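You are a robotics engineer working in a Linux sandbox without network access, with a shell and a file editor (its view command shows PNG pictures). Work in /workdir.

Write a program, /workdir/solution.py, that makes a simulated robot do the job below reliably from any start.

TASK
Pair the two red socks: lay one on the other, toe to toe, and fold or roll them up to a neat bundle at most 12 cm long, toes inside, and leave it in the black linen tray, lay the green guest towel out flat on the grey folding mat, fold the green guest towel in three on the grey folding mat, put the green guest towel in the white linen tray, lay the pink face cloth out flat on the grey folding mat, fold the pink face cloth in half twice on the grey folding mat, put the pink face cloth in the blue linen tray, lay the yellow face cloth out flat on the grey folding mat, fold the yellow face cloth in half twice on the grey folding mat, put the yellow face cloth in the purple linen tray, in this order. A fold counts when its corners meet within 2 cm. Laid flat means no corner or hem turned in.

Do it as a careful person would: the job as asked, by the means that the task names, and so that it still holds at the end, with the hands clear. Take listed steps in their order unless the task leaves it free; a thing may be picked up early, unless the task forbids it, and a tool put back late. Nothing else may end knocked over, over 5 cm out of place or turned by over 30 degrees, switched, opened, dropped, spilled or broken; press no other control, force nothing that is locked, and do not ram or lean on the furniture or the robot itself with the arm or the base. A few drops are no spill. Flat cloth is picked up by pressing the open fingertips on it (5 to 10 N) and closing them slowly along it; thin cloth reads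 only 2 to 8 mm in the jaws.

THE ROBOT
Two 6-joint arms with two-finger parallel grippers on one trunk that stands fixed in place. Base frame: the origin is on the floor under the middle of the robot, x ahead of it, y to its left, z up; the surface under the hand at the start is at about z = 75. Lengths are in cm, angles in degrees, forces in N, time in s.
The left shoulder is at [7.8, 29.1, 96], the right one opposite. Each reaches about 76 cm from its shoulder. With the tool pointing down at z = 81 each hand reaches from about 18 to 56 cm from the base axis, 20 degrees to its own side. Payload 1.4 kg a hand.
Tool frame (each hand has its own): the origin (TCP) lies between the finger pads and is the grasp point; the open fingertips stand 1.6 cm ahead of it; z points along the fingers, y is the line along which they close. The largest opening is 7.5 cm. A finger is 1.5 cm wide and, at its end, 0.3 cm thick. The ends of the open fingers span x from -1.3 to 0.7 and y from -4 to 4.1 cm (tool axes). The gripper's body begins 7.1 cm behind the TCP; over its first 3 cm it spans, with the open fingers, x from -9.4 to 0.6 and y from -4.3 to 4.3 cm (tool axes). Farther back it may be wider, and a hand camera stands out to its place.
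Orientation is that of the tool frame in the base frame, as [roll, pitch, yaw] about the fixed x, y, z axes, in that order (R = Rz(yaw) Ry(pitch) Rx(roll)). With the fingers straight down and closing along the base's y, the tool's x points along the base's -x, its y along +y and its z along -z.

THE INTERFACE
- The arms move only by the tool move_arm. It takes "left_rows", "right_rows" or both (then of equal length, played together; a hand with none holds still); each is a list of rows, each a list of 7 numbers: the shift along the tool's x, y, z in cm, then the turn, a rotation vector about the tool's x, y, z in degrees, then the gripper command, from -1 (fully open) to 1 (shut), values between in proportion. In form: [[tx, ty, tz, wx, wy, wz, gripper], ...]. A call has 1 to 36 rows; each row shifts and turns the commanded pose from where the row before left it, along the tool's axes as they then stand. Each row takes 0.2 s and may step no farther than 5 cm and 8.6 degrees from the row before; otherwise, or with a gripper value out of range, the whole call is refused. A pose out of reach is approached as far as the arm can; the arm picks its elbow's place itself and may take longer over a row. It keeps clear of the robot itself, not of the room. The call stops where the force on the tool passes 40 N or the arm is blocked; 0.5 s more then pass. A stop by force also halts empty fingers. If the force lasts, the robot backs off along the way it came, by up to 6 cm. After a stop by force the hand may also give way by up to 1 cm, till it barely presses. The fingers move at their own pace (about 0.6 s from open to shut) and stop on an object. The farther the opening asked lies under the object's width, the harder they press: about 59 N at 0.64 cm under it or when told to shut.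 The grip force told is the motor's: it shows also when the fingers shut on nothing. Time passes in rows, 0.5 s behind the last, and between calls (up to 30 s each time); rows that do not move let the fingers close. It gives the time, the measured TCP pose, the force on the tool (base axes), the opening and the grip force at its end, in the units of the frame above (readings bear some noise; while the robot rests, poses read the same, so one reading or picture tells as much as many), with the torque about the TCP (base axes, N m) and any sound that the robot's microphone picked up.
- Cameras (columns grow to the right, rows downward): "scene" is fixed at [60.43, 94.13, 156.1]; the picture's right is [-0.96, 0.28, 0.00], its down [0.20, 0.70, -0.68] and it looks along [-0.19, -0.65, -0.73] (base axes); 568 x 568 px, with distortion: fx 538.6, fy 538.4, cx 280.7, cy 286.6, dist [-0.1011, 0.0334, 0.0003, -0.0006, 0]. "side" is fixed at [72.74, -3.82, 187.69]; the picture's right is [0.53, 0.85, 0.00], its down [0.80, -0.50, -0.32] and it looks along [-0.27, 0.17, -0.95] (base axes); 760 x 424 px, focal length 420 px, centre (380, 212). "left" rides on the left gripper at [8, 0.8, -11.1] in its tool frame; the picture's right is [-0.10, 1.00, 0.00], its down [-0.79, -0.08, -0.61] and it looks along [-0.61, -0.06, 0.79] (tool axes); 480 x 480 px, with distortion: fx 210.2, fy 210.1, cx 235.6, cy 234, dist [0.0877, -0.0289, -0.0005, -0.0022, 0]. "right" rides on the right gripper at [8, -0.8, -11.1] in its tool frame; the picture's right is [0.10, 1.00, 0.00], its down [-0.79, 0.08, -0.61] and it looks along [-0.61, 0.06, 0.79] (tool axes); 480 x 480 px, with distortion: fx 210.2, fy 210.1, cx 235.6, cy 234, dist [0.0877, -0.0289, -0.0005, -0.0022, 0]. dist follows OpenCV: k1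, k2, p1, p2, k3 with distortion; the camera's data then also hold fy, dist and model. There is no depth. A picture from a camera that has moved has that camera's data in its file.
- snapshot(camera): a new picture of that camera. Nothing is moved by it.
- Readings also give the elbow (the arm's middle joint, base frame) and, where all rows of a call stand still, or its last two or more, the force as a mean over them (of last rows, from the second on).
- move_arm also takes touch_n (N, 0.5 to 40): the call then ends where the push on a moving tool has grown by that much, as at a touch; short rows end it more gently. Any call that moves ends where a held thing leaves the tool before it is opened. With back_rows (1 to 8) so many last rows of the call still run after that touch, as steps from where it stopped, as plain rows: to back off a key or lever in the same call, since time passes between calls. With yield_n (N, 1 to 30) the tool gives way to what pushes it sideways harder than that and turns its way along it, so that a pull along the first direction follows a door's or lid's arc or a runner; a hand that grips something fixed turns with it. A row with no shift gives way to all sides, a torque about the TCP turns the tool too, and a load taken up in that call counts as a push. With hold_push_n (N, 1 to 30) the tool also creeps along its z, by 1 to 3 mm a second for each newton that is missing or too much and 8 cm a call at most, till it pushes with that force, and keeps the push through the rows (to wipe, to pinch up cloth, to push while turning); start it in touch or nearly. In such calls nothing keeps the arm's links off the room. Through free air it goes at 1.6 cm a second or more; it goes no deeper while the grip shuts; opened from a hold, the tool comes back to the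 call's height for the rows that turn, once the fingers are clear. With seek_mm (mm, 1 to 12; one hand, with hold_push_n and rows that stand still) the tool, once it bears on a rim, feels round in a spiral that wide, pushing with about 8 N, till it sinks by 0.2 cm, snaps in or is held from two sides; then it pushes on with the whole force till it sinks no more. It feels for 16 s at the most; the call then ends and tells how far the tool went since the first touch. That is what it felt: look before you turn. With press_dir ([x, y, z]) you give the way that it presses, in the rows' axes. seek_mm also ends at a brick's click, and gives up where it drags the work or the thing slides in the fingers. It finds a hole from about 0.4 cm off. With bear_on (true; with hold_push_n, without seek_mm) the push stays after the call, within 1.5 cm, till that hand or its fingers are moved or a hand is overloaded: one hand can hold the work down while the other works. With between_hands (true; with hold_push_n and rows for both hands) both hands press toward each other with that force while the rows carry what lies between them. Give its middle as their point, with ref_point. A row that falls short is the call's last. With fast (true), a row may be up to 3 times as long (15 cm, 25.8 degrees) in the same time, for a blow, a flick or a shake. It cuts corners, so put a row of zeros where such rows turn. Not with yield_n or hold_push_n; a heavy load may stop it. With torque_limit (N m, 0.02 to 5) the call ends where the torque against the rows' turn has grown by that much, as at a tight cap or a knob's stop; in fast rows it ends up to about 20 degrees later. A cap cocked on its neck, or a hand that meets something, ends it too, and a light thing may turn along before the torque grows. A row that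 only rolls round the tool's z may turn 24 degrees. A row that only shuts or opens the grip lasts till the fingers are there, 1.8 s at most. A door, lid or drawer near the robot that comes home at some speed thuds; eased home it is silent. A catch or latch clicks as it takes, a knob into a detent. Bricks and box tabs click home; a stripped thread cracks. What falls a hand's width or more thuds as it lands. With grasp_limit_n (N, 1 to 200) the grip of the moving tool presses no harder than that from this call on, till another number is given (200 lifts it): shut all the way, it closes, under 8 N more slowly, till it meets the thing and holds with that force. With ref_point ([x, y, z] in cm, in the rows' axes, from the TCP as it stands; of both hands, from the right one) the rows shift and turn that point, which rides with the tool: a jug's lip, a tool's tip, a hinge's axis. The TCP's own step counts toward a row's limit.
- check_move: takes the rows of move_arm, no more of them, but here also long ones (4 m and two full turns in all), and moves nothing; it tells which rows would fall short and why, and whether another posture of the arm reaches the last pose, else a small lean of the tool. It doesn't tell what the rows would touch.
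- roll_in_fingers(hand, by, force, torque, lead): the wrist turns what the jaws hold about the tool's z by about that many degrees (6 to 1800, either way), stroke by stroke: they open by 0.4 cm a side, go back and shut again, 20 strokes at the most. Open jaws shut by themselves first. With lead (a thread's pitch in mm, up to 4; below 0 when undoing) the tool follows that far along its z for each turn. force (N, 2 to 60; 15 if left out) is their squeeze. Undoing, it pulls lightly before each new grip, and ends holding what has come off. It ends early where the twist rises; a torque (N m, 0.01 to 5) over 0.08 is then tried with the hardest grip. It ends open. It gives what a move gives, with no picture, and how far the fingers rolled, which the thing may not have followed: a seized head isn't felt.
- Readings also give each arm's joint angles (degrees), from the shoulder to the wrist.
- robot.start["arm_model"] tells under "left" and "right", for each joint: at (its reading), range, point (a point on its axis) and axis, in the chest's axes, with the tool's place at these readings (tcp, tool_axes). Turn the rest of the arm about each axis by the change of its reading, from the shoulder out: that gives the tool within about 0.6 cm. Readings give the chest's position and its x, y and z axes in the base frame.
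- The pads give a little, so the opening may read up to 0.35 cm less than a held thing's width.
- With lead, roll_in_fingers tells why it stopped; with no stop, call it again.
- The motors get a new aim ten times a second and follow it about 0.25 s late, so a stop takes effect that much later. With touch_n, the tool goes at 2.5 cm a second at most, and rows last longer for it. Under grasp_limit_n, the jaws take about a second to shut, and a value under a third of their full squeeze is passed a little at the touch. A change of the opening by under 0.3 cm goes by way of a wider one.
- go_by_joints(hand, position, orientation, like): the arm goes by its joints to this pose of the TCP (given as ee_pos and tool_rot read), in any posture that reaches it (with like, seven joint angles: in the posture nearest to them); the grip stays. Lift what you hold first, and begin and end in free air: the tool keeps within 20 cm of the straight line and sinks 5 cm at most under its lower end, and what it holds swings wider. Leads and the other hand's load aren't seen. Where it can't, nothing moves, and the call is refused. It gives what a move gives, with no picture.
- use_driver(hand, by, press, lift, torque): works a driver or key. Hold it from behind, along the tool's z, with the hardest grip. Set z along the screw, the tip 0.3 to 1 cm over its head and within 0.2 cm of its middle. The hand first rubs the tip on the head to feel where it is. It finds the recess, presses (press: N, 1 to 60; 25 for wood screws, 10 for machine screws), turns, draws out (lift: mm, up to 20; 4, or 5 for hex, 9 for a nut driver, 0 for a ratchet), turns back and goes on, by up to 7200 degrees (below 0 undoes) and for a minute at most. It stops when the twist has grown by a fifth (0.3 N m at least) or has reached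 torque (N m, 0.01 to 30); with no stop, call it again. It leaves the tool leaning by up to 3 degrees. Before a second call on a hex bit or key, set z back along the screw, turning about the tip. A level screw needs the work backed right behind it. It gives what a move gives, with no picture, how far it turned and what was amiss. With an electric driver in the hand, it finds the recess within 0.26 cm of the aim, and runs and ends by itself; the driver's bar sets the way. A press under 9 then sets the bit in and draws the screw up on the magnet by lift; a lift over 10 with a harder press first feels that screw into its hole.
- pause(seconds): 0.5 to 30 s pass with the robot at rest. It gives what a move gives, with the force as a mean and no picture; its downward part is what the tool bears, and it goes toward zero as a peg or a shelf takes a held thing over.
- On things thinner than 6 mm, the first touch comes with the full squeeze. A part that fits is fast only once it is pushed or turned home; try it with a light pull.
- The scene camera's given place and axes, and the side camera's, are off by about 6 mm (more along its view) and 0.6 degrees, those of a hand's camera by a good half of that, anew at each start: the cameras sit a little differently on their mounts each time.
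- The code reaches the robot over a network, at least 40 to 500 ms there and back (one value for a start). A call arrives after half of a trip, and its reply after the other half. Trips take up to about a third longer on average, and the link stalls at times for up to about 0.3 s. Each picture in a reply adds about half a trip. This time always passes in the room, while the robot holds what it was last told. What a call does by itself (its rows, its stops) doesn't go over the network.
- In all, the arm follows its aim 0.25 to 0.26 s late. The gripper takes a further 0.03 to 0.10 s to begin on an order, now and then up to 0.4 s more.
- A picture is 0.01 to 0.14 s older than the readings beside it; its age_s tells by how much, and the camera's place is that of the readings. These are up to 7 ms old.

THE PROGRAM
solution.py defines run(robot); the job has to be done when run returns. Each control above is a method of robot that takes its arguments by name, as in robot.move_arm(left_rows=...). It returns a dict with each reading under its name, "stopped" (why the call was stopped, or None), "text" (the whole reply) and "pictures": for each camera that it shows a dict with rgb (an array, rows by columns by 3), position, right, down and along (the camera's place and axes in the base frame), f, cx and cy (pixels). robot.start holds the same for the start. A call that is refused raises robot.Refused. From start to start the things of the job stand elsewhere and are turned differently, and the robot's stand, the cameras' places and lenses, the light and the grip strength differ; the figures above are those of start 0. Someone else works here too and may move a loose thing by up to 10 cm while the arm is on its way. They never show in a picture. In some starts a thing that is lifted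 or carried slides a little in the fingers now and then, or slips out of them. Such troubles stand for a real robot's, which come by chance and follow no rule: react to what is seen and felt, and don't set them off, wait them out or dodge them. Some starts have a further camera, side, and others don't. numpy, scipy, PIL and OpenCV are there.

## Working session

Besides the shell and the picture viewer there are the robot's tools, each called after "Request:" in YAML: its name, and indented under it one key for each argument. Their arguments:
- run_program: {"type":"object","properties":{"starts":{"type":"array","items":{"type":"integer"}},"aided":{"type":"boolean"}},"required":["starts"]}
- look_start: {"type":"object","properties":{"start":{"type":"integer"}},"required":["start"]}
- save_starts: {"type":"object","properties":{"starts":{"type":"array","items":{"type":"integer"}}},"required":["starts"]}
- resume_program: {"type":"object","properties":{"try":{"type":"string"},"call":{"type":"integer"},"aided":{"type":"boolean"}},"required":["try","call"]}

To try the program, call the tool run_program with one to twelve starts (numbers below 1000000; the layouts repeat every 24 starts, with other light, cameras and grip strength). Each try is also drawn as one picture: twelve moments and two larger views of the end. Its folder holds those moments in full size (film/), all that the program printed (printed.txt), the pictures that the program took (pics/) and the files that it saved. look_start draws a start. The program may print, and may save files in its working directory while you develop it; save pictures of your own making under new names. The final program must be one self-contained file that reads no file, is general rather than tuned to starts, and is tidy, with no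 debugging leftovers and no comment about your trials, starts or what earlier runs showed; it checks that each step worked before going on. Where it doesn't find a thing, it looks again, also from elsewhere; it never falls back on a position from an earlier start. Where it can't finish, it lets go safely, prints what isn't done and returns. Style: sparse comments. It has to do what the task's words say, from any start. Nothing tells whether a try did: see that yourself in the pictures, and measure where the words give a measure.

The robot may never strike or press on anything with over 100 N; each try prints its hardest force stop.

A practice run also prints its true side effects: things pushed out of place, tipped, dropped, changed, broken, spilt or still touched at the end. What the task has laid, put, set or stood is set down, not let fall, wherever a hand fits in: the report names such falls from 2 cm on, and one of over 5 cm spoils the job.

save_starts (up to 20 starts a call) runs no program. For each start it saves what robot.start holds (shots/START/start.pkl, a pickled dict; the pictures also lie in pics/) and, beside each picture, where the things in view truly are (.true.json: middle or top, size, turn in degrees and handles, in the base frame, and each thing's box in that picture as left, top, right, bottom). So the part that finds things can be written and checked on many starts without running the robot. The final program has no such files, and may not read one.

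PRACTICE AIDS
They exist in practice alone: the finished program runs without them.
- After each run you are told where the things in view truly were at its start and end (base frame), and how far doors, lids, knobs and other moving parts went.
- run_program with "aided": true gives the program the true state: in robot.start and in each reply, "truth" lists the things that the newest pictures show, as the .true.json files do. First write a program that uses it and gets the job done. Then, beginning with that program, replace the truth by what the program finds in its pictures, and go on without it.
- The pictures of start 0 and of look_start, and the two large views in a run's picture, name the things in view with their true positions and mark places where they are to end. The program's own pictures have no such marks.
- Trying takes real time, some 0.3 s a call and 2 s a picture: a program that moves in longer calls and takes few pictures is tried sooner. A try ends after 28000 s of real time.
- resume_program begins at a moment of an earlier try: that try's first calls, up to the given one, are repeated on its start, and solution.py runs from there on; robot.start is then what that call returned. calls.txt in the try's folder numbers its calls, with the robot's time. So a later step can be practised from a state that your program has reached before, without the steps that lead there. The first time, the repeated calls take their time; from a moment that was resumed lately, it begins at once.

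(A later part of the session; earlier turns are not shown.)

```bash
cd /workdir; cat build.sh; wc -l src/*.py tools/*.py; cat src/a_base.py src/b_view.py
```

```text
#!/bin/bash
cd /workdir/src; out=/workdir/solution.py; : > $out
for f in "$@"; do cat $f.py >> $out; printf '\n\n' >> $out; done
python3 -c "import ast;ast.parse(open('$out').read())"
  147 src/a_base.py
  115 src/b_view.py
  119 src/c_world.py
  217 src/d_rig.py
   56 src/dev.py
  153 src/e_see.py
  151 src/f_hands.py
  240 src/g_cloth.py
   70 src/x_e1.py
   96 src/x_e2.py
   31 src/x_map.py
   83 src/x_prim.py
   34 tools/fake.py
   13 tools/lg.py
   18 tools/sheet.py
   12 tools/vs.py
 1555 total
import math

import cv2
import numpy as np
from scipy import ndimage, optimize
from scipy.spatial.transform import Rotation

HANDS = ("left", "right")
SIDE = {"left": 1.0, "right": -1.0}
UP = np.array([0.0, 0.0, 1.0])
OPEN, SHUT = -1.0, 1.0


class Failed(Exception):
    pass


# ---------------------------------------------------------------- geometry

def vec(*a):
    return np.array(a, float)


def norm(v):
    return float(np.linalg.norm(v))


def unit(v):
    return np.asarray(v, float) / (norm(v) + 1e-12)


def at(xy, z):
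    return vec(xy[0], xy[1], z)


def perp(v):
    return vec(-v[1], v[0])


def heading(v):
    return math.degrees(math.atan2(v[1], v[0]))


def toward(deg):
    return vec(math.cos(math.radians(deg)), math.sin(math.radians(deg)))


def wrap(deg, period=360.0):
    return (deg + period / 2) % period - period / 2


def rot(rotvec_deg):
    return cv2.Rodrigues(np.radians(np.asarray(rotvec_deg, float)))[0]


def rotvec(R):
    return np.degrees(Rotation.from_matrix(R).as_rotvec())


def tool_frame(yaw, lean=0.0):
    """Fingers down, camera looking along `yaw`; `lean` swings the fingers that way."""
    angles = np.stack(np.broadcast_arrays(yaw, -np.asarray(lean)), -1)
    return Rotation.from_euler("ZY", angles, degrees=True).as_matrix() * [-1, 1, -1]


def tipped(way, deg):
    """The turn that swings fingers that point down by `deg` toward the level direction `way`."""
    return rot(at(-perp(way), 0) * deg)


def raised(pts, z):
    pts = np.asarray(pts, float)
    return np.concatenate([pts[..., :2], np.full(pts.shape[:-1] + (1,), z)], -1)


def rectangle(centre, yaw, size):
    u, v = toward(yaw) * size[0] / 2, toward(yaw + 90) * size[1] / 2
    return np.array([u + v, v - u, -u - v, u - v]) + centre


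# ---------------------------------------------------------------- arm

SHOULDER_Z, UPPER, FORE, WRIST, FINGER, CRANK, TIP = 96.0, 26.4, (24.5, 6.0), 7.4, 16.63, 4.4, 1.6
LIMITS = np.array([[-145, 170], [-85, 115], [26, 172], [-85, 85], [5, 175], [-114, 114]], float)
PLATE = vec(15.4, 41.5, 85.5)  # how far the robot's base plate reaches in x, y and z

# the hand as balls in tool axes: place, radius with the robot's own margin, lowest height allowed
HAND_BALLS = np.array([(x, s * y, z, r, low) for x, y, z, r, low in (
    (0, 2.5, 0.5, 2.7, 70), (-1, 3.5, -4, 4.0, 77.3), (-1.8, 3.5, -8.6, 3.3, 79.5), (-7, 3.5, -8.6, 4.7, 79.5))
    for s in (1, -1)] + [(-4.4, 0, -13, 4.2, 81), (3, 0, -12, 2.4, 79.5), (8, 0, -11.5, 2.9, 79.7)])
RADII = np.r_[HAND_BALLS[:, 3], [4.8] * 7]


def arm_base(hand):
    return vec(6.0, 30.0 * SIDE[hand])


def forward(hand, q):
    """TCP, tool axes and the centres of the arm's balls, for one set of joint angles or many."""
    s, j = SIDE[hand], np.radians(q).T[..., None]
    az, lift, pitch = -s * j[0], j[1] + j[2] - math.pi / 2, j[1] + j[2] + j[3] - math.pi / 2
    out = np.concatenate([np.cos(az), np.sin(az), 0 * az], -1)
    shoulder = at(arm_base(hand), SHOULDER_Z) + 2 * out
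    elbow = shoulder + UPPER * (np.sin(j[1]) * out + np.cos(j[1]) * UP)
    wrist = elbow + np.cos(lift) * (FORE[0] * out + FORE[1] * UP) + np.sin(lift) * (FORE[1] * out - FORE[0] * UP)
    centre = wrist + WRIST * (np.cos(pitch) * out - np.sin(pitch) * UP)
    R = (Rotation.from_euler("ZYZ", np.concatenate([az, pitch, s * (j[4] - math.pi / 2)], -1))
         * Rotation.from_euler("XY", np.concatenate([-s * j[5], 0 * az + math.pi / 2], -1))).as_matrix()
    p = centre + R @ vec(CRANK, 0, FINGER)
    links = [centre] + [wrist + t * (elbow - wrist) for t in (0, 0.25, 0.5, 0.75, 1)] + [(shoulder + elbow) / 2]
    return p, R, np.concatenate([p[..., None, :] + HAND_BALLS[:, :3] @ R.swapaxes(-1, -2), np.stack(links, -2)], -2)


def inverse(hand, p, R):
    """Joint angles with the elbow up, for one pose or many; beyond the arm's length the elbow overstretches."""
    s, fore = SIDE[hand], math.hypot(*FORE)
    (yx, yy, yz), (zx, zy, zz) = R[..., 1].T, R[..., 2].T
    cx, cy, cz = (p - FINGER * R[..., 2] - CRANK * R[..., 0] - at(arm_base(hand), SHOULDER_Z)).T
    az = np.arctan2(cy, cx)
    ca, sa = np.cos(az), np.sin(az)
    pitch, swing = np.arctan2(-zz, zx * ca + zy * sa), np.arcsin(0.999999 * (zy * ca - zx * sa))
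    cp, sp = np.cos(pitch), np.sin(pitch)
    r, h = np.hypot(cx, cy) - 2.0 - WRIST * cp, cz + WRIST * sp
    far = np.hypot(r, h)
    d = np.minimum(np.maximum(far, 2.0), UPPER + fore - 1e-3)
    q2 = np.arctan2(r, h) - np.arccos((UPPER ** 2 + d * d - fore ** 2) / (2 * UPPER * d))
    q3 = np.arccos((d * d - UPPER ** 2 - fore ** 2) / (2 * UPPER * fore)) + math.atan2(FORE[1], FORE[0])
    out = yx * ca + yy * sa
    roll = np.arctan2(out * sp + yz * cp, (yy * ca - yx * sa) * np.cos(swing) - (out * cp - yz * sp) * np.sin(swing))
    return np.degrees([-s * az, q2, q3 - 0.1 * (far - d), pitch - q2 - q3 + math.pi / 2,
                       math.pi / 2 + s * swing, -s * roll]).T


def body_gap(hand, pts):
    """Room left between the hand and the robot's plate, its mast or the upper arm."""
    own = pts[:, :len(HAND_BALLS)]
    over = np.abs(own) - PLATE
    gaps = [np.linalg.norm(np.maximum(over, 0), axis=-1) + np.minimum(over.max(-1), 0),
            np.linalg.norm(own[..., :2], axis=-1) - 5.0,
            np.linalg.norm(own - pts[:, -1:], axis=-1) - 4.5,
            np.linalg.norm(own - at(arm_base(hand), SHOULDER_Z - 2), axis=-1) - 6.0]
    return (np.min(gaps, 0) - HAND_BALLS[:, 3]).min(1)


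def arm_gap(a, b):
    d = np.linalg.norm(a[..., :, None, :] - b[..., None, :, :], axis=-1)
    return (d - RADII[:, None] - RADII).min((-1, -2))
# ---------------------------------------------------------------- pictures

TABLE_Z, MAT_Z, RIM_Z = 75.0, 75.3, 78.0
MAT_SIZE = (34.0, 43.0)

# log(R/G), log(B/G) against the grey of the mat
TINTS = {"grey": (0.0, 0.0), "wood": (0.17, -0.30), "red": (0.85, -0.10), "green": (-0.36, -0.30),
         "pink": (0.43, 0.05), "yellow": (0.17, -0.76), "blue": (-0.28, 0.27), "purple": (0.21, 0.43)}
TINT_NAMES = list(TINTS)
TINT_TABLE = np.array(list(TINTS.values()), np.float32)

# outlines of the two open fingers about their tips, in the left camera's picture
FINGER_OUTLINES = (((-23.6, 33.6), (-7.6, 10.8), (0, 0), (3.6, 4.8), (5, 17), (4.8, 40)),
                   ((-0.8, 37.6), (-2.8, 7.6), (0, 0), (7.2, 7.6), (17, 23.6), (33, 36)))
FINGERTIPS = np.array([[0.75, -3.92, 1.6], [0.75, 3.92, 1.6]])


def sample(img, uv, outside=0.0):
    uv = np.asarray(uv, np.float32)
    flat = uv if uv.ndim == 3 else uv.reshape(1, -1, 2)
    out = cv2.remap(img, flat, None, cv2.INTER_LINEAR, borderValue=(outside,) * 4)
    return out.reshape(uv.shape[:-1] + img.shape[2:])


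def nearest_tint(ch):
    d = ((ch[..., None, :2] - TINT_TABLE) ** 2).sum(-1)
    return d.argmin(-1), np.sqrt(d.min(-1))


class View:
    """A picture with its camera; R's columns are the picture's right, down and along."""

    def __init__(self, name, pic):
        self.name, self.rgb = name, np.ascontiguousarray(pic["rgb"])
        self.pos = np.array(pic["position"], float)
        u, _, vt = np.linalg.svd(np.array([pic["right"], pic["down"], pic["along"]], float).T)
        self.R = u @ vt
        self.K = np.array([[pic["f"], 0, pic["cx"]], [0, pic.get("fy", pic["f"]), pic["cy"]], [0, 0, 1]], float)
        self.dist = np.array(pic.get("dist", np.zeros(5)), float)
        a = np.log(cv2.GaussianBlur(self.rgb.astype(np.float32), (0, 0), 0.7) + 4)
        self.ch = np.dstack([a[..., 0] - a[..., 1], a[..., 2] - a[..., 1], a[..., 1]])
        self.free = np.ones(self.rgb.shape[:2], np.float32)

    def project(self, pts):
        c = (np.asarray(pts, float) - self.pos) @ self.R
        depth = np.maximum(c[..., 2], 1e-3)
        x, y = c[..., 0] / depth, c[..., 1] / depth
        r2 = x * x + y * y
        k1, k2, p1, p2, k3 = self.dist
        f = 1 + r2 * (k1 + r2 * (k2 + r2 * k3))
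        u = self.K[0, 0] * (x * f + 2 * p1 * x * y + p2 * (r2 + 2 * x * x)) + self.K[0, 2]
        v = self.K[1, 1] * (y * f + p1 * (r2 + 2 * y * y) + 2 * p2 * x * y) + self.K[1, 2]
        return np.where((r2 < 2.6)[..., None], np.stack([u, v], -1), -1e4)

    def ideal(self, uv):
        n = cv2.undistortPoints(np.asarray(uv, float).reshape(-1, 1, 2), self.K, self.dist).reshape(-1, 2)
        return np.c_[n, np.ones(len(n))]

    def on_plane(self, uv, z):
        d = self.ideal(uv) @ self.R.T
        return self.pos + d * ((z - self.pos[2]) / np.minimum(d[:, 2], -1e-3))[:, None]

    def balance(self, cast, places):
        """Takes the colour cast out, judged by the mat and the wood around it; returns the cast."""
        uv = self.project(places)
        s = sample(self.ch, uv)[sample(self.free, uv) > 0.99]
        s = s[s[:, 2] > 3.5]
        for reach in (0.2, 0.12, 0.08):
            kind, off = nearest_tint(s[:, :2] - cast)
            good = (kind < 2) & (off < reach)
            if good.sum() > 30:
                cast = np.median(s[good, :2] - TINT_TABLE[kind[good]], 0)
        self.ch[..., :2] -= cast
        return cast

    def fingertips(self, guesses):
        """Where the open fingers' tips stand in a hand's picture."""
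        img, found = np.log(cv2.GaussianBlur(self.rgb.astype(np.float32), (0, 0), 0.7) + 8), []
        outlines = np.array(FINGER_OUTLINES, float)
        if self.name == "right":
            outlines = outlines[::-1, ::-1] * [-1, 1]
        shifts = np.mgrid[-14:14.1:0.5, -12:12.1:0.5].reshape(2, -1).T
        for guess, outline in zip(guesses, outlines):
            score = np.zeros(len(shifts))
            for a, b in zip(outline, outline[1:]):
                out = -perp(unit(b - a)) * 1.8
                pts = guess + shifts[:, None] + np.linspace(a, b, 6)[1:-1]
                step = np.linalg.norm(sample(img, pts + out) - sample(img, pts - out), axis=-1)
                score += np.minimum(step, 0.9).sum(1)
            found.append(guess + shifts[score.argmax()])
        return np.array(found)

    def mat_edges(self, corners, reach):
        """Rows (side, ideal ray) where grey turns to wood within `reach` pixels of the mat's outline."""
        found, steps = [], np.arange(-reach - 6, reach + 7.0)
        for k in range(4):
            a, b = corners[k], corners[(k + 1) % 4]
            pts, along = np.linspace(a, b, 34)[2:-2], unit(b - a)
            uv = self.project(pts)
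            t = self.project(pts + 0.1 * along) - uv
            n = np.c_[-t[:, 1], t[:, 0]] / (np.linalg.norm(t, axis=1)[:, None] + 1e-9)
            n *= np.sign(((self.project(pts - 0.1 * at(perp(along), 0)) - uv) * n).sum(1))[:, None]
            grid = uv[:, None] + steps[None, :, None] * n[:, None]
            s, free = sample(self.ch, grid), sample(self.free, grid) > 0.99
            w, off = (s[..., 0] * 0.17 - s[..., 1] * 0.3) / 0.119, np.abs(s[..., 0] * 0.3 + s[..., 1] * 0.17) / 0.345
            grey = free & (np.abs(w) < 0.4) & (off < 0.08) & (s[..., 2] > 3.5)
            wood = free & (w > 0.55) & (w < 1.6) & (off < 0.1) & (s[..., 2] > 3.3)
            hit = (w[:, 6:-6] < 0.5) & (w[:, 7:-5] >= 0.5) & wood[:, 8:-4] & wood[:, 9:-3]
            for j in range(5):
                hit &= grey[:, j:j - 12]
            for i in np.flatnonzero(hit.any(1)):
                j = 6 + min(np.flatnonzero(hit[i]), key=lambda j: abs(steps[j + 6]))
                found.append([k, *(uv[i] + n[i] * (steps[j] + (0.5 - w[i, j]) / (w[i, j + 1] - w[i, j])))])
        found = np.array(found).reshape(-1, 3)
        return np.c_[found[:, 0], self.ideal(found[:, 1:])] if len(found) else np.zeros((0, 4))
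```

```bash
cd /workdir; cat src/c_world.py src/d_rig.py
```

```text
# ---------------------------------------------------------------- calibration

class World:
    """Running estimate of the mat's place and of how joints and cameras differ from their readings."""

    SLOT = {"left": 3, "right": 18, "scene": 33, "side": 39}

    def __init__(self):
        arm = [1, 1, 1, 3, 2.5, 2.5] + [0.8, 1.2, 0.8] + [0.3] * 3 + [0.35] * 3
        fixed = [0.6] * 3 + [0.5] * 3
        self.x = np.zeros(45)
        self.info = np.diag(1 / np.array([4, 4, 4] + arm * 2 + fixed * 2, float) ** 2)
        self.cast, self.fixed = {}, set()

    def mat(self, x=None, shrink=0.0):
        x = self.x if x is None else x
        return rectangle(x[:2], x[2], np.array(MAT_SIZE) - 2 * shrink)

    def bias(self, hand, q, x=None):
        x = (self.x if x is None else x)[self.SLOT[hand]:]
        j = np.radians(q).T
        a, b, c = j[1], j[1] + j[2] - math.radians(104), j[1] + j[2] + j[3] - math.pi / 2
        load = [0.8 * np.sin(a) + 0.5 * np.cos(b) - 0.6, np.cos(b) + 0.3 * np.cos(c) - 0.9, np.cos(c)]
        d = np.zeros_like(q) + x[:6]
        d[..., 1:4] += x[6:9] * np.array(load).T
        return d

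    def true_pose(self, hand, read, x=None):
        q = inverse(hand, *read)
        return forward(hand, q + self.bias(hand, q, x))[:2]

    def read_joints(self, hand, p, R):
        q = inverse(hand, p, R)
        return q - self.bias(hand, q - self.bias(hand, q))

    def camera(self, name, given, read, x):
        """True place and axes of a camera; x may end in six numbers for this picture's own error."""
        i = self.SLOT[name]
        if name not in HANDS:
            return given[0] + x[i:i + 3], rot(x[i + 3:i + 6]) @ given[1]
        p, R = self.true_pose(name, read, x)
        if len(x) > 45:
            p, R = p + x[45:48], rot(x[48:51]) @ R
        return (p + R @ (read[1].T @ (given[0] - read[0]) + x[i + 9:i + 12]),
                R @ rot(x[i + 12:i + 15]) @ read[1].T @ given[1])

    def place(self, view, read=None, tips=False, own=True):
        """Puts the picture's camera where it truly is, and learns from it."""
        name, given = view.name, (view.pos, view.R)
        view.pos, view.R = self.camera(name, given, read, self.x)
        spread = (np.mgrid[-16:32:1.5, -30:30:1.5].reshape(2, -1).T @ rot([0, 0, self.x[2]])[:2, :2].T) + self.x[:2]
        first = name not in self.cast
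        self.cast[name] = view.balance(self.cast.get(name, np.zeros(2, np.float32)), raised(spread, MAT_Z))
        if name in self.fixed:
            return view
        seen = None
        if tips:
            guess = (FINGERTIPS @ read[1].T + read[0] - given[0]) @ given[1] @ view.R.T + view.pos
            seen = view.ideal(view.fingertips(view.project(guess)))[:, :2]
        own_info = np.diag(1 / np.array([0.25] * 3 + [0.45] * 3) ** 2)
        prior, x0 = np.block([[self.info, np.zeros((45, 6))], [np.zeros((6, 45)), own_info]]), np.r_[self.x, np.zeros(6)]
        i = self.SLOT[name]
        used = [0, 1, 2] + (list(range(i, i + 15)) + list(range(45, 51)) if name in HANDS else list(range(i, i + 6)))
        f, x = view.K[0, 0], x0.copy()

        def misfit(x, edges):
            pos, R = self.camera(name, given, read, x)
            c = raised(self.mat(x), MAT_Z) - pos
            n = (np.cross(c, np.roll(c, -1, 0)) @ R)[edges[:, 0].astype(int)]
            r = f * (n * edges[:, 1:]).sum(1) / np.linalg.norm(n[:, :2], axis=1) / 1.5
            if seen is None:
                return r
            mount = x[i + 9:i + 15]
            c = (FINGERTIPS - read[1].T @ (given[0] - read[0]) - mount[:3]) @ rot(mount[3:]) @ read[1].T @ given[1]
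            return np.r_[r, f * (c[:, :2] / c[:, 2:] - seen).ravel() / 1.2]

        H = prior
        for reach, scales in ((38 if first else 14, (20, 6, 2)), (5, (1, 1))):
            edges = view.mat_edges(raised(self.mat(x), MAT_Z), reach)
            if len(edges) < 8:
                break
            for scale in scales:
                r = misfit(x, edges)
                J = np.zeros((len(r), 51))
                for k in used:
                    J[:, k] = (misfit(x + 1e-3 * np.eye(51)[k], edges) - r) / 1e-3
                w = 1 / (1 + (r / scale) ** 2)
                H = prior + J.T @ (J * w[:, None])
                x = x - np.linalg.solve(H, J.T @ (w * r) + prior @ (x - x0))
            view.pos, view.R = self.camera(name, given, read, x)
        view.edges = np.bincount(edges[:, 0].astype(int), minlength=4)
        self.x = x[:45]
        self.info = H[:45, :45] - H[:45, 45:] @ np.linalg.solve(H[45:, 45:], H[45:, :45])
        view.pos, view.R = self.camera(name, given, read, x if own else self.x)
        if name not in HANDS and (view.edges > 6).sum() >= 3:
            self.fixed.add(name)
        return view

    def find_mat(self, view):
        """First guess at the mat: the rectangle of grey and red that has wood around it."""
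        xs, ys = np.arange(5, 85, 0.5), np.arange(-80, 80, 0.5)
        uv = view.project(raised(np.stack(np.meshgrid(xs, ys, indexing="ij"), -1), MAT_Z))
        ch, free = sample(view.ch, uv), sample(view.free, uv) > 0.99
        kind, _ = nearest_tint(ch)
        lit = free & (ch[..., 2] > 3.5)
        inside = (lit & (kind == 0)) + 3.0 * (free & (kind == 2)) - 2.0 * (lit & (kind == 1)) - (free & ~lit)
        best = (-1e9, None)
        for yaw in range(-20, 21, 4):
            masks = [np.zeros((131, 131), np.float32) for _ in range(2)]
            for m, grow in zip(masks, (0, 5)):
                box = rectangle(vec(65, 65), yaw, 2 * np.array(MAT_SIZE) + 2 * grow)
                cv2.fillConvexPoly(m, np.round(box[:, ::-1]).astype(np.int32), 1.0)
            score = (cv2.filter2D(inside.astype(np.float32), -1, masks[0], borderType=cv2.BORDER_CONSTANT)
                     + 3 * cv2.filter2D((lit & (kind == 1)).astype(np.float32), -1, masks[1] - masks[0],
                                        borderType=cv2.BORDER_CONSTANT))
            a, b = np.unravel_index(score.argmax(), score.shape)
            best = max(best, (float(score[a, b]), (xs[a], ys[b], yaw)))
        self.x[:3] = best[1]
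        return best[0] > 2500
# ---------------------------------------------------------------- motion

CRUISE_Z = 85.0
BLOCKED = 10.0  # plans that cost this much can't be carried out

# tilts (about x and y) and spins (about z) by which a carrying hand may depart from the axes wished for
OFFSETS = np.array(sorted(((x, y, spin) for x in range(-72, 73, 8) for y in range(-72, 73, 8) if math.hypot(x, y) < 73
                           for spin in (0, 15, -15, 30, -30, 50, -50, 75, -75)), key=norm), float)
OFFSET_TURNS = (Rotation.from_rotvec(OFFSETS * [1, 1, 0], degrees=True)
                * Rotation.from_rotvec(OFFSETS * [0, 0, 1], degrees=True)).as_matrix()


def between(a, b, t):
    return a[0] + t * (b[0] - a[0]), a[1] @ rot(t * rotvec(a[1].T @ b[1]))


def other(hand):
    return HANDS[1 - HANDS.index(hand)]


def jaws(opening):
    return 1 - 2 * min(opening, 7.5) / 7.5


def tip_pose(tip, R):
    return tip - TIP * R[..., 2], R


def parked(hand):
    yaw = 55 * SIDE[hand]
    return at(arm_base(hand) + 22 * toward(yaw), 97), tool_frame(yaw)


class Rig:
    """Moves the hands and takes pictures, all in true poses."""

    def __init__(self, robot):
        self.robot, self.now, self.world = robot, robot.start, World()
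        self.command = {h: self.reading(h) for h in HANDS}
        self.grip = {h: jaws(self.gap(h)) for h in HANDS}

    def reading(self, hand):
        R = Rotation.from_euler("xyz", self.now[hand + "_tool_rot"], degrees=True).as_matrix()
        return np.array(self.now[hand + "_ee_pos"], float), R

    def pose(self, hand):
        return self.world.true_pose(hand, self.reading(hand))

    def tip(self, hand):
        p, R = self.pose(hand)
        return p + TIP * R[:, 2]

    def aim(self, hand):
        return self.world.true_pose(hand, self.command[hand])

    def gap(self, hand):
        return self.now[hand + "_finger_gap"]

    def force(self, hand):
        return np.array(self.now.get(hand + "_mean force", self.now[hand + "_contact_force"]), float)

    def mask_arms(self, view):
        for h in HANDS:
            p, R = self.reading(h)
            if h == view.name:
                view.free[310:, 60:440] = 0
                for s in (-1, 1):
                    y = self.gap(h) / 2
                    finger = [(1.3, y - 0.5, 1.9), (1.3, y + 0.9, 1.9), (1.0, y + 2.9, -5.5), (1.0, y - 0.5, -7),
                              (-5, y - 0.6, -7), (-1.5, y - 0.6, 1.6)]
                    uv = view.project(p + (np.array(finger) * [1, s, 1]) @ R.T)
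                    cv2.fillConvexPoly(view.free, cv2.convexHull(uv[uv[:, 0] > -1e3].astype(np.int32)), 0.0)
                continue
            pts = forward(h, inverse(h, *self.pose(h)))[2]
            for uv, depth, r in zip(view.project(pts), (pts - view.pos) @ view.R[:, 2], RADII + 0.7):
                if depth > r and uv[0] > -1e3:
                    cv2.circle(view.free, (int(uv[0]), int(uv[1])), int(view.K[0, 0] * r / depth) + 2, 0.0, -1)
        return view

    def view_of(self, name, pic, **options):
        view = self.mask_arms(View(name, pic))
        return self.world.place(view, self.reading(name) if name in HANDS else None, **options)

    def look(self, name, **options):
        return self.view_of(name, self.robot.snapshot(camera=name)["pictures"][name], **options)

    # planning

    def room(self, hand, p, R):
        """For many poses: the room left to joint limits, robot and table, and the arm's balls."""
        q = self.world.read_joints(hand, p, R)
        pts = forward(hand, q)[2]
        slack = np.minimum(q - LIMITS[:, 0], LIMITS[:, 1] - q).min(1)
        height = (p[:, 2:] + R[:, 2] @ HAND_BALLS[:, :3].T - HAND_BALLS[:, 4]).min(1)
        return np.min([slack / 4, body_gap(hand, pts) - 0.5, height], 0), pts

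    def choose(self, wishes, rise=0.0):
        """wishes: hand -> (fingertip, axes to choose from, their costs). Returns the cost and each hand's choice."""
        ranked = []
        for h, (tip, Rs, cost) in wishes.items():
            room, pts = self.room(h, *tip_pose(tip, Rs))
            if rise:
                room = np.minimum(room, self.room(h, *tip_pose(tip + rise * UP, Rs))[0])
            cost = cost + (room < 0) * (BLOCKED - 5 * room) + 0.3 * np.clip(1.5 - room, 0, 1.5)
            order = np.argsort(cost)[:50]
            ranked.append((order, cost[order], pts[order]))
        if len(ranked) == 1:
            return ranked[0][1][0], {h: ranked[0][0][0] for h in wishes}
        (ia, ca, a), (ib, cb, b) = ranked
        if arm_gap(a[0], b[0]) > 2.5:
            return ca[0] + cb[0], dict(zip(wishes, (ia[0], ib[0])))
        gap = arm_gap(a[:, None], b[None])
        total = ca[:, None] + cb + 0.6 * np.maximum(2.5 - gap, 0) + (gap < -0.5) * BLOCKED
        i, j = np.unravel_index(total.argmin(), total.shape)
        return total[i, j], dict(zip(wishes, (ia[i], ib[j])))

    def route(self, paths):
        """paths: hand -> list of (fingertip, axes wished for). Returns the worst cost and poses within reach."""
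        poses, last, worst = {h: [] for h in paths}, {}, 0.0
        for stops in zip(*paths.values()):
            for count in (60, len(OFFSETS)):
                offsets, wishes = OFFSETS[:count], {}
                for h, (tip, R) in zip(paths, stops):
                    cost = ((offsets / [40, 40, 70]) ** 2).sum(1) + (((offsets - last.get(h, offsets)) / 40) ** 2).sum(1)
                    wishes[h] = (tip, OFFSET_TURNS[:count] @ R, cost)
                cost, chosen = self.choose(wishes)
                if cost < 0.5:
                    break
            worst = max(worst, cost)
            for h, i in chosen.items():
                last[h] = OFFSETS[i]
                poses[h].append(tip_pose(wishes[h][0], wishes[h][1][i]))
        return worst, poses

    def swing(self, starts, goals):
        """Poses along the joints' straight way, kept high in between, and the least room on it."""
        t, poses, pts, room = np.linspace(0, 1, 13)[:, None], {}, [], 9.0
        for h in HANDS:
            a, b = starts[h], goals.get(h, starts[h])
            p, R, _ = forward(h, (1 - t) * inverse(h, *a) + t * inverse(h, *b))
            ramps = [end[0][2] + 1.5 * np.linalg.norm(p[:, :2] - end[0][:2], axis=1) for end in (a, b)]
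            p[:, 2] = np.maximum(p[:, 2], np.minimum(np.minimum(*ramps), CRUISE_Z + TIP))
            left, balls = self.room(h, p, R)
            pts.append(balls)
            if h in goals:
                poses[h], room = list(zip(p, R))[1:], min(room, left[1:-1].min() - min(left[0], left[-1], 0) + 0.4)
        gap = arm_gap(*pts)
        return poses, min(room, gap[1:-1].min() - min(gap[0], gap[-1], 2.0) + 0.5)

    # moving

    def play(self, tracks, **options):
        """tracks: hand -> list of (position, axes, grip), one a row. Returns why it ended early, or None."""
        count, k = max(len(t) for t in tracks.values()), 2.9 if options.get("fast") else 1.0
        for first in range(0, count, 36):
            rows = {}
            for h, track in tracks.items():
                p, R = self.command[h]
                rows[h + "_rows"] = []
                for i in range(first, min(first + 36, count)):
                    *pose, g = track[min(i, len(track) - 1)]
                    p2, R2, _ = forward(h, self.world.read_joints(h, *pose))
                    shift, turn = R.T @ (p2 - p), rotvec(R.T @ R2)
                    shift *= min(1.0, 4.95 * k / (norm(shift) + 1e-9)) * (norm(shift) > 0.02)
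                    turn *= min(1.0, 8.5 * k / (norm(turn) + 1e-9)) * (norm(turn) > 0.05)
                    rows[h + "_rows"].append([float(v) for v in (*shift, *turn, g)])
                    p, R = p + R @ shift, R @ rot(turn)
                self.command[h], self.grip[h] = (p, R), g
            self.now = self.robot.move_arm(**rows, **options)
            why = self.now["stopped"] or next((s for s in self.now["text"].split("\n") if "out of reach" in s), None)
            if why:
                for h in tracks:
                    self.command[h] = self.reading(h)
                return why
        return None

    def go(self, poses, step=4.0, grip=None, turn=8.0, **options):
        """Straight through each hand's list of poses, at `step` cm a row at most; the hands pass theirs together."""
        ways = {h: [self.aim(h)] + (p if isinstance(p, list) else [p]) for h, p in poses.items()}
        legs = np.max([[max(norm(b[0] - a[0]) / step, norm(rotvec(a[1].T @ b[1])) / turn, 1e-3)
                        for a, b in zip(way, way[1:])] for way in ways.values()], 0)
        clock = np.r_[0, np.cumsum(legs)]
        stops = np.interp(np.linspace(0, clock[-1], math.ceil(clock[-1]) + 1)[1:], clock, np.arange(len(clock)) - 1e-9)
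        return self.play({h: [(*between(way[int(s)], way[int(s) + 1], s % 1), self.grip[h] if grip is None else grip)
                              for s in stops] for h, way in ways.items()}, **options)

    def hold_still(self, grips, **options):
        """grips: hand -> gripper command for each row."""
        return self.play({h: [(*self.aim(h), g) for g in gs] for h, gs in grips.items()}, **options)

    def carry(self, paths, step=3.5, **options):
        return self.go(self.route(paths)[1], step, **options)

    def travel(self, goals, grip=OPEN):
        """Takes empty hands to their goals; a hand without one stands aside."""
        here, aside = {h: self.aim(h) for h in HANDS}, {h: parked(h) for h in HANDS}
        goals = {**aside, **goals}
        plans = [[goals]] + [[{h: goals[h]}, goals] for h in HANDS] + [[{h: aside[h]}, goals] for h in HANDS]
        best = (-1e9, None)
        for plan in plans + [[aside, goals]] + [[{h: aside[h]}, aside, {h: goals[h]}, goals] for h in HANDS]:
            state, legs = dict(here), []
            for leg in plan:
                leg = {h: g for h, g in leg.items() if norm(g[0] - state[h][0]) + norm(g[1] - state[h][1]) > 0.05
                       and not (g is aside[h] and norm(g[0] - state[h][0]) < 3)}
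                if leg:
                    legs.append(self.swing(state, leg))
                    state.update(leg)
            room = min((leg[1] for leg in legs), default=0.0)
            if room > best[0]:
                best = (room, legs)
            if room >= 0:
                break
        for poses, _ in best[1]:
            why = self.go(poses, 9.0, grip, 18.0, fast=True)
            if why:
                return why
        return None
```

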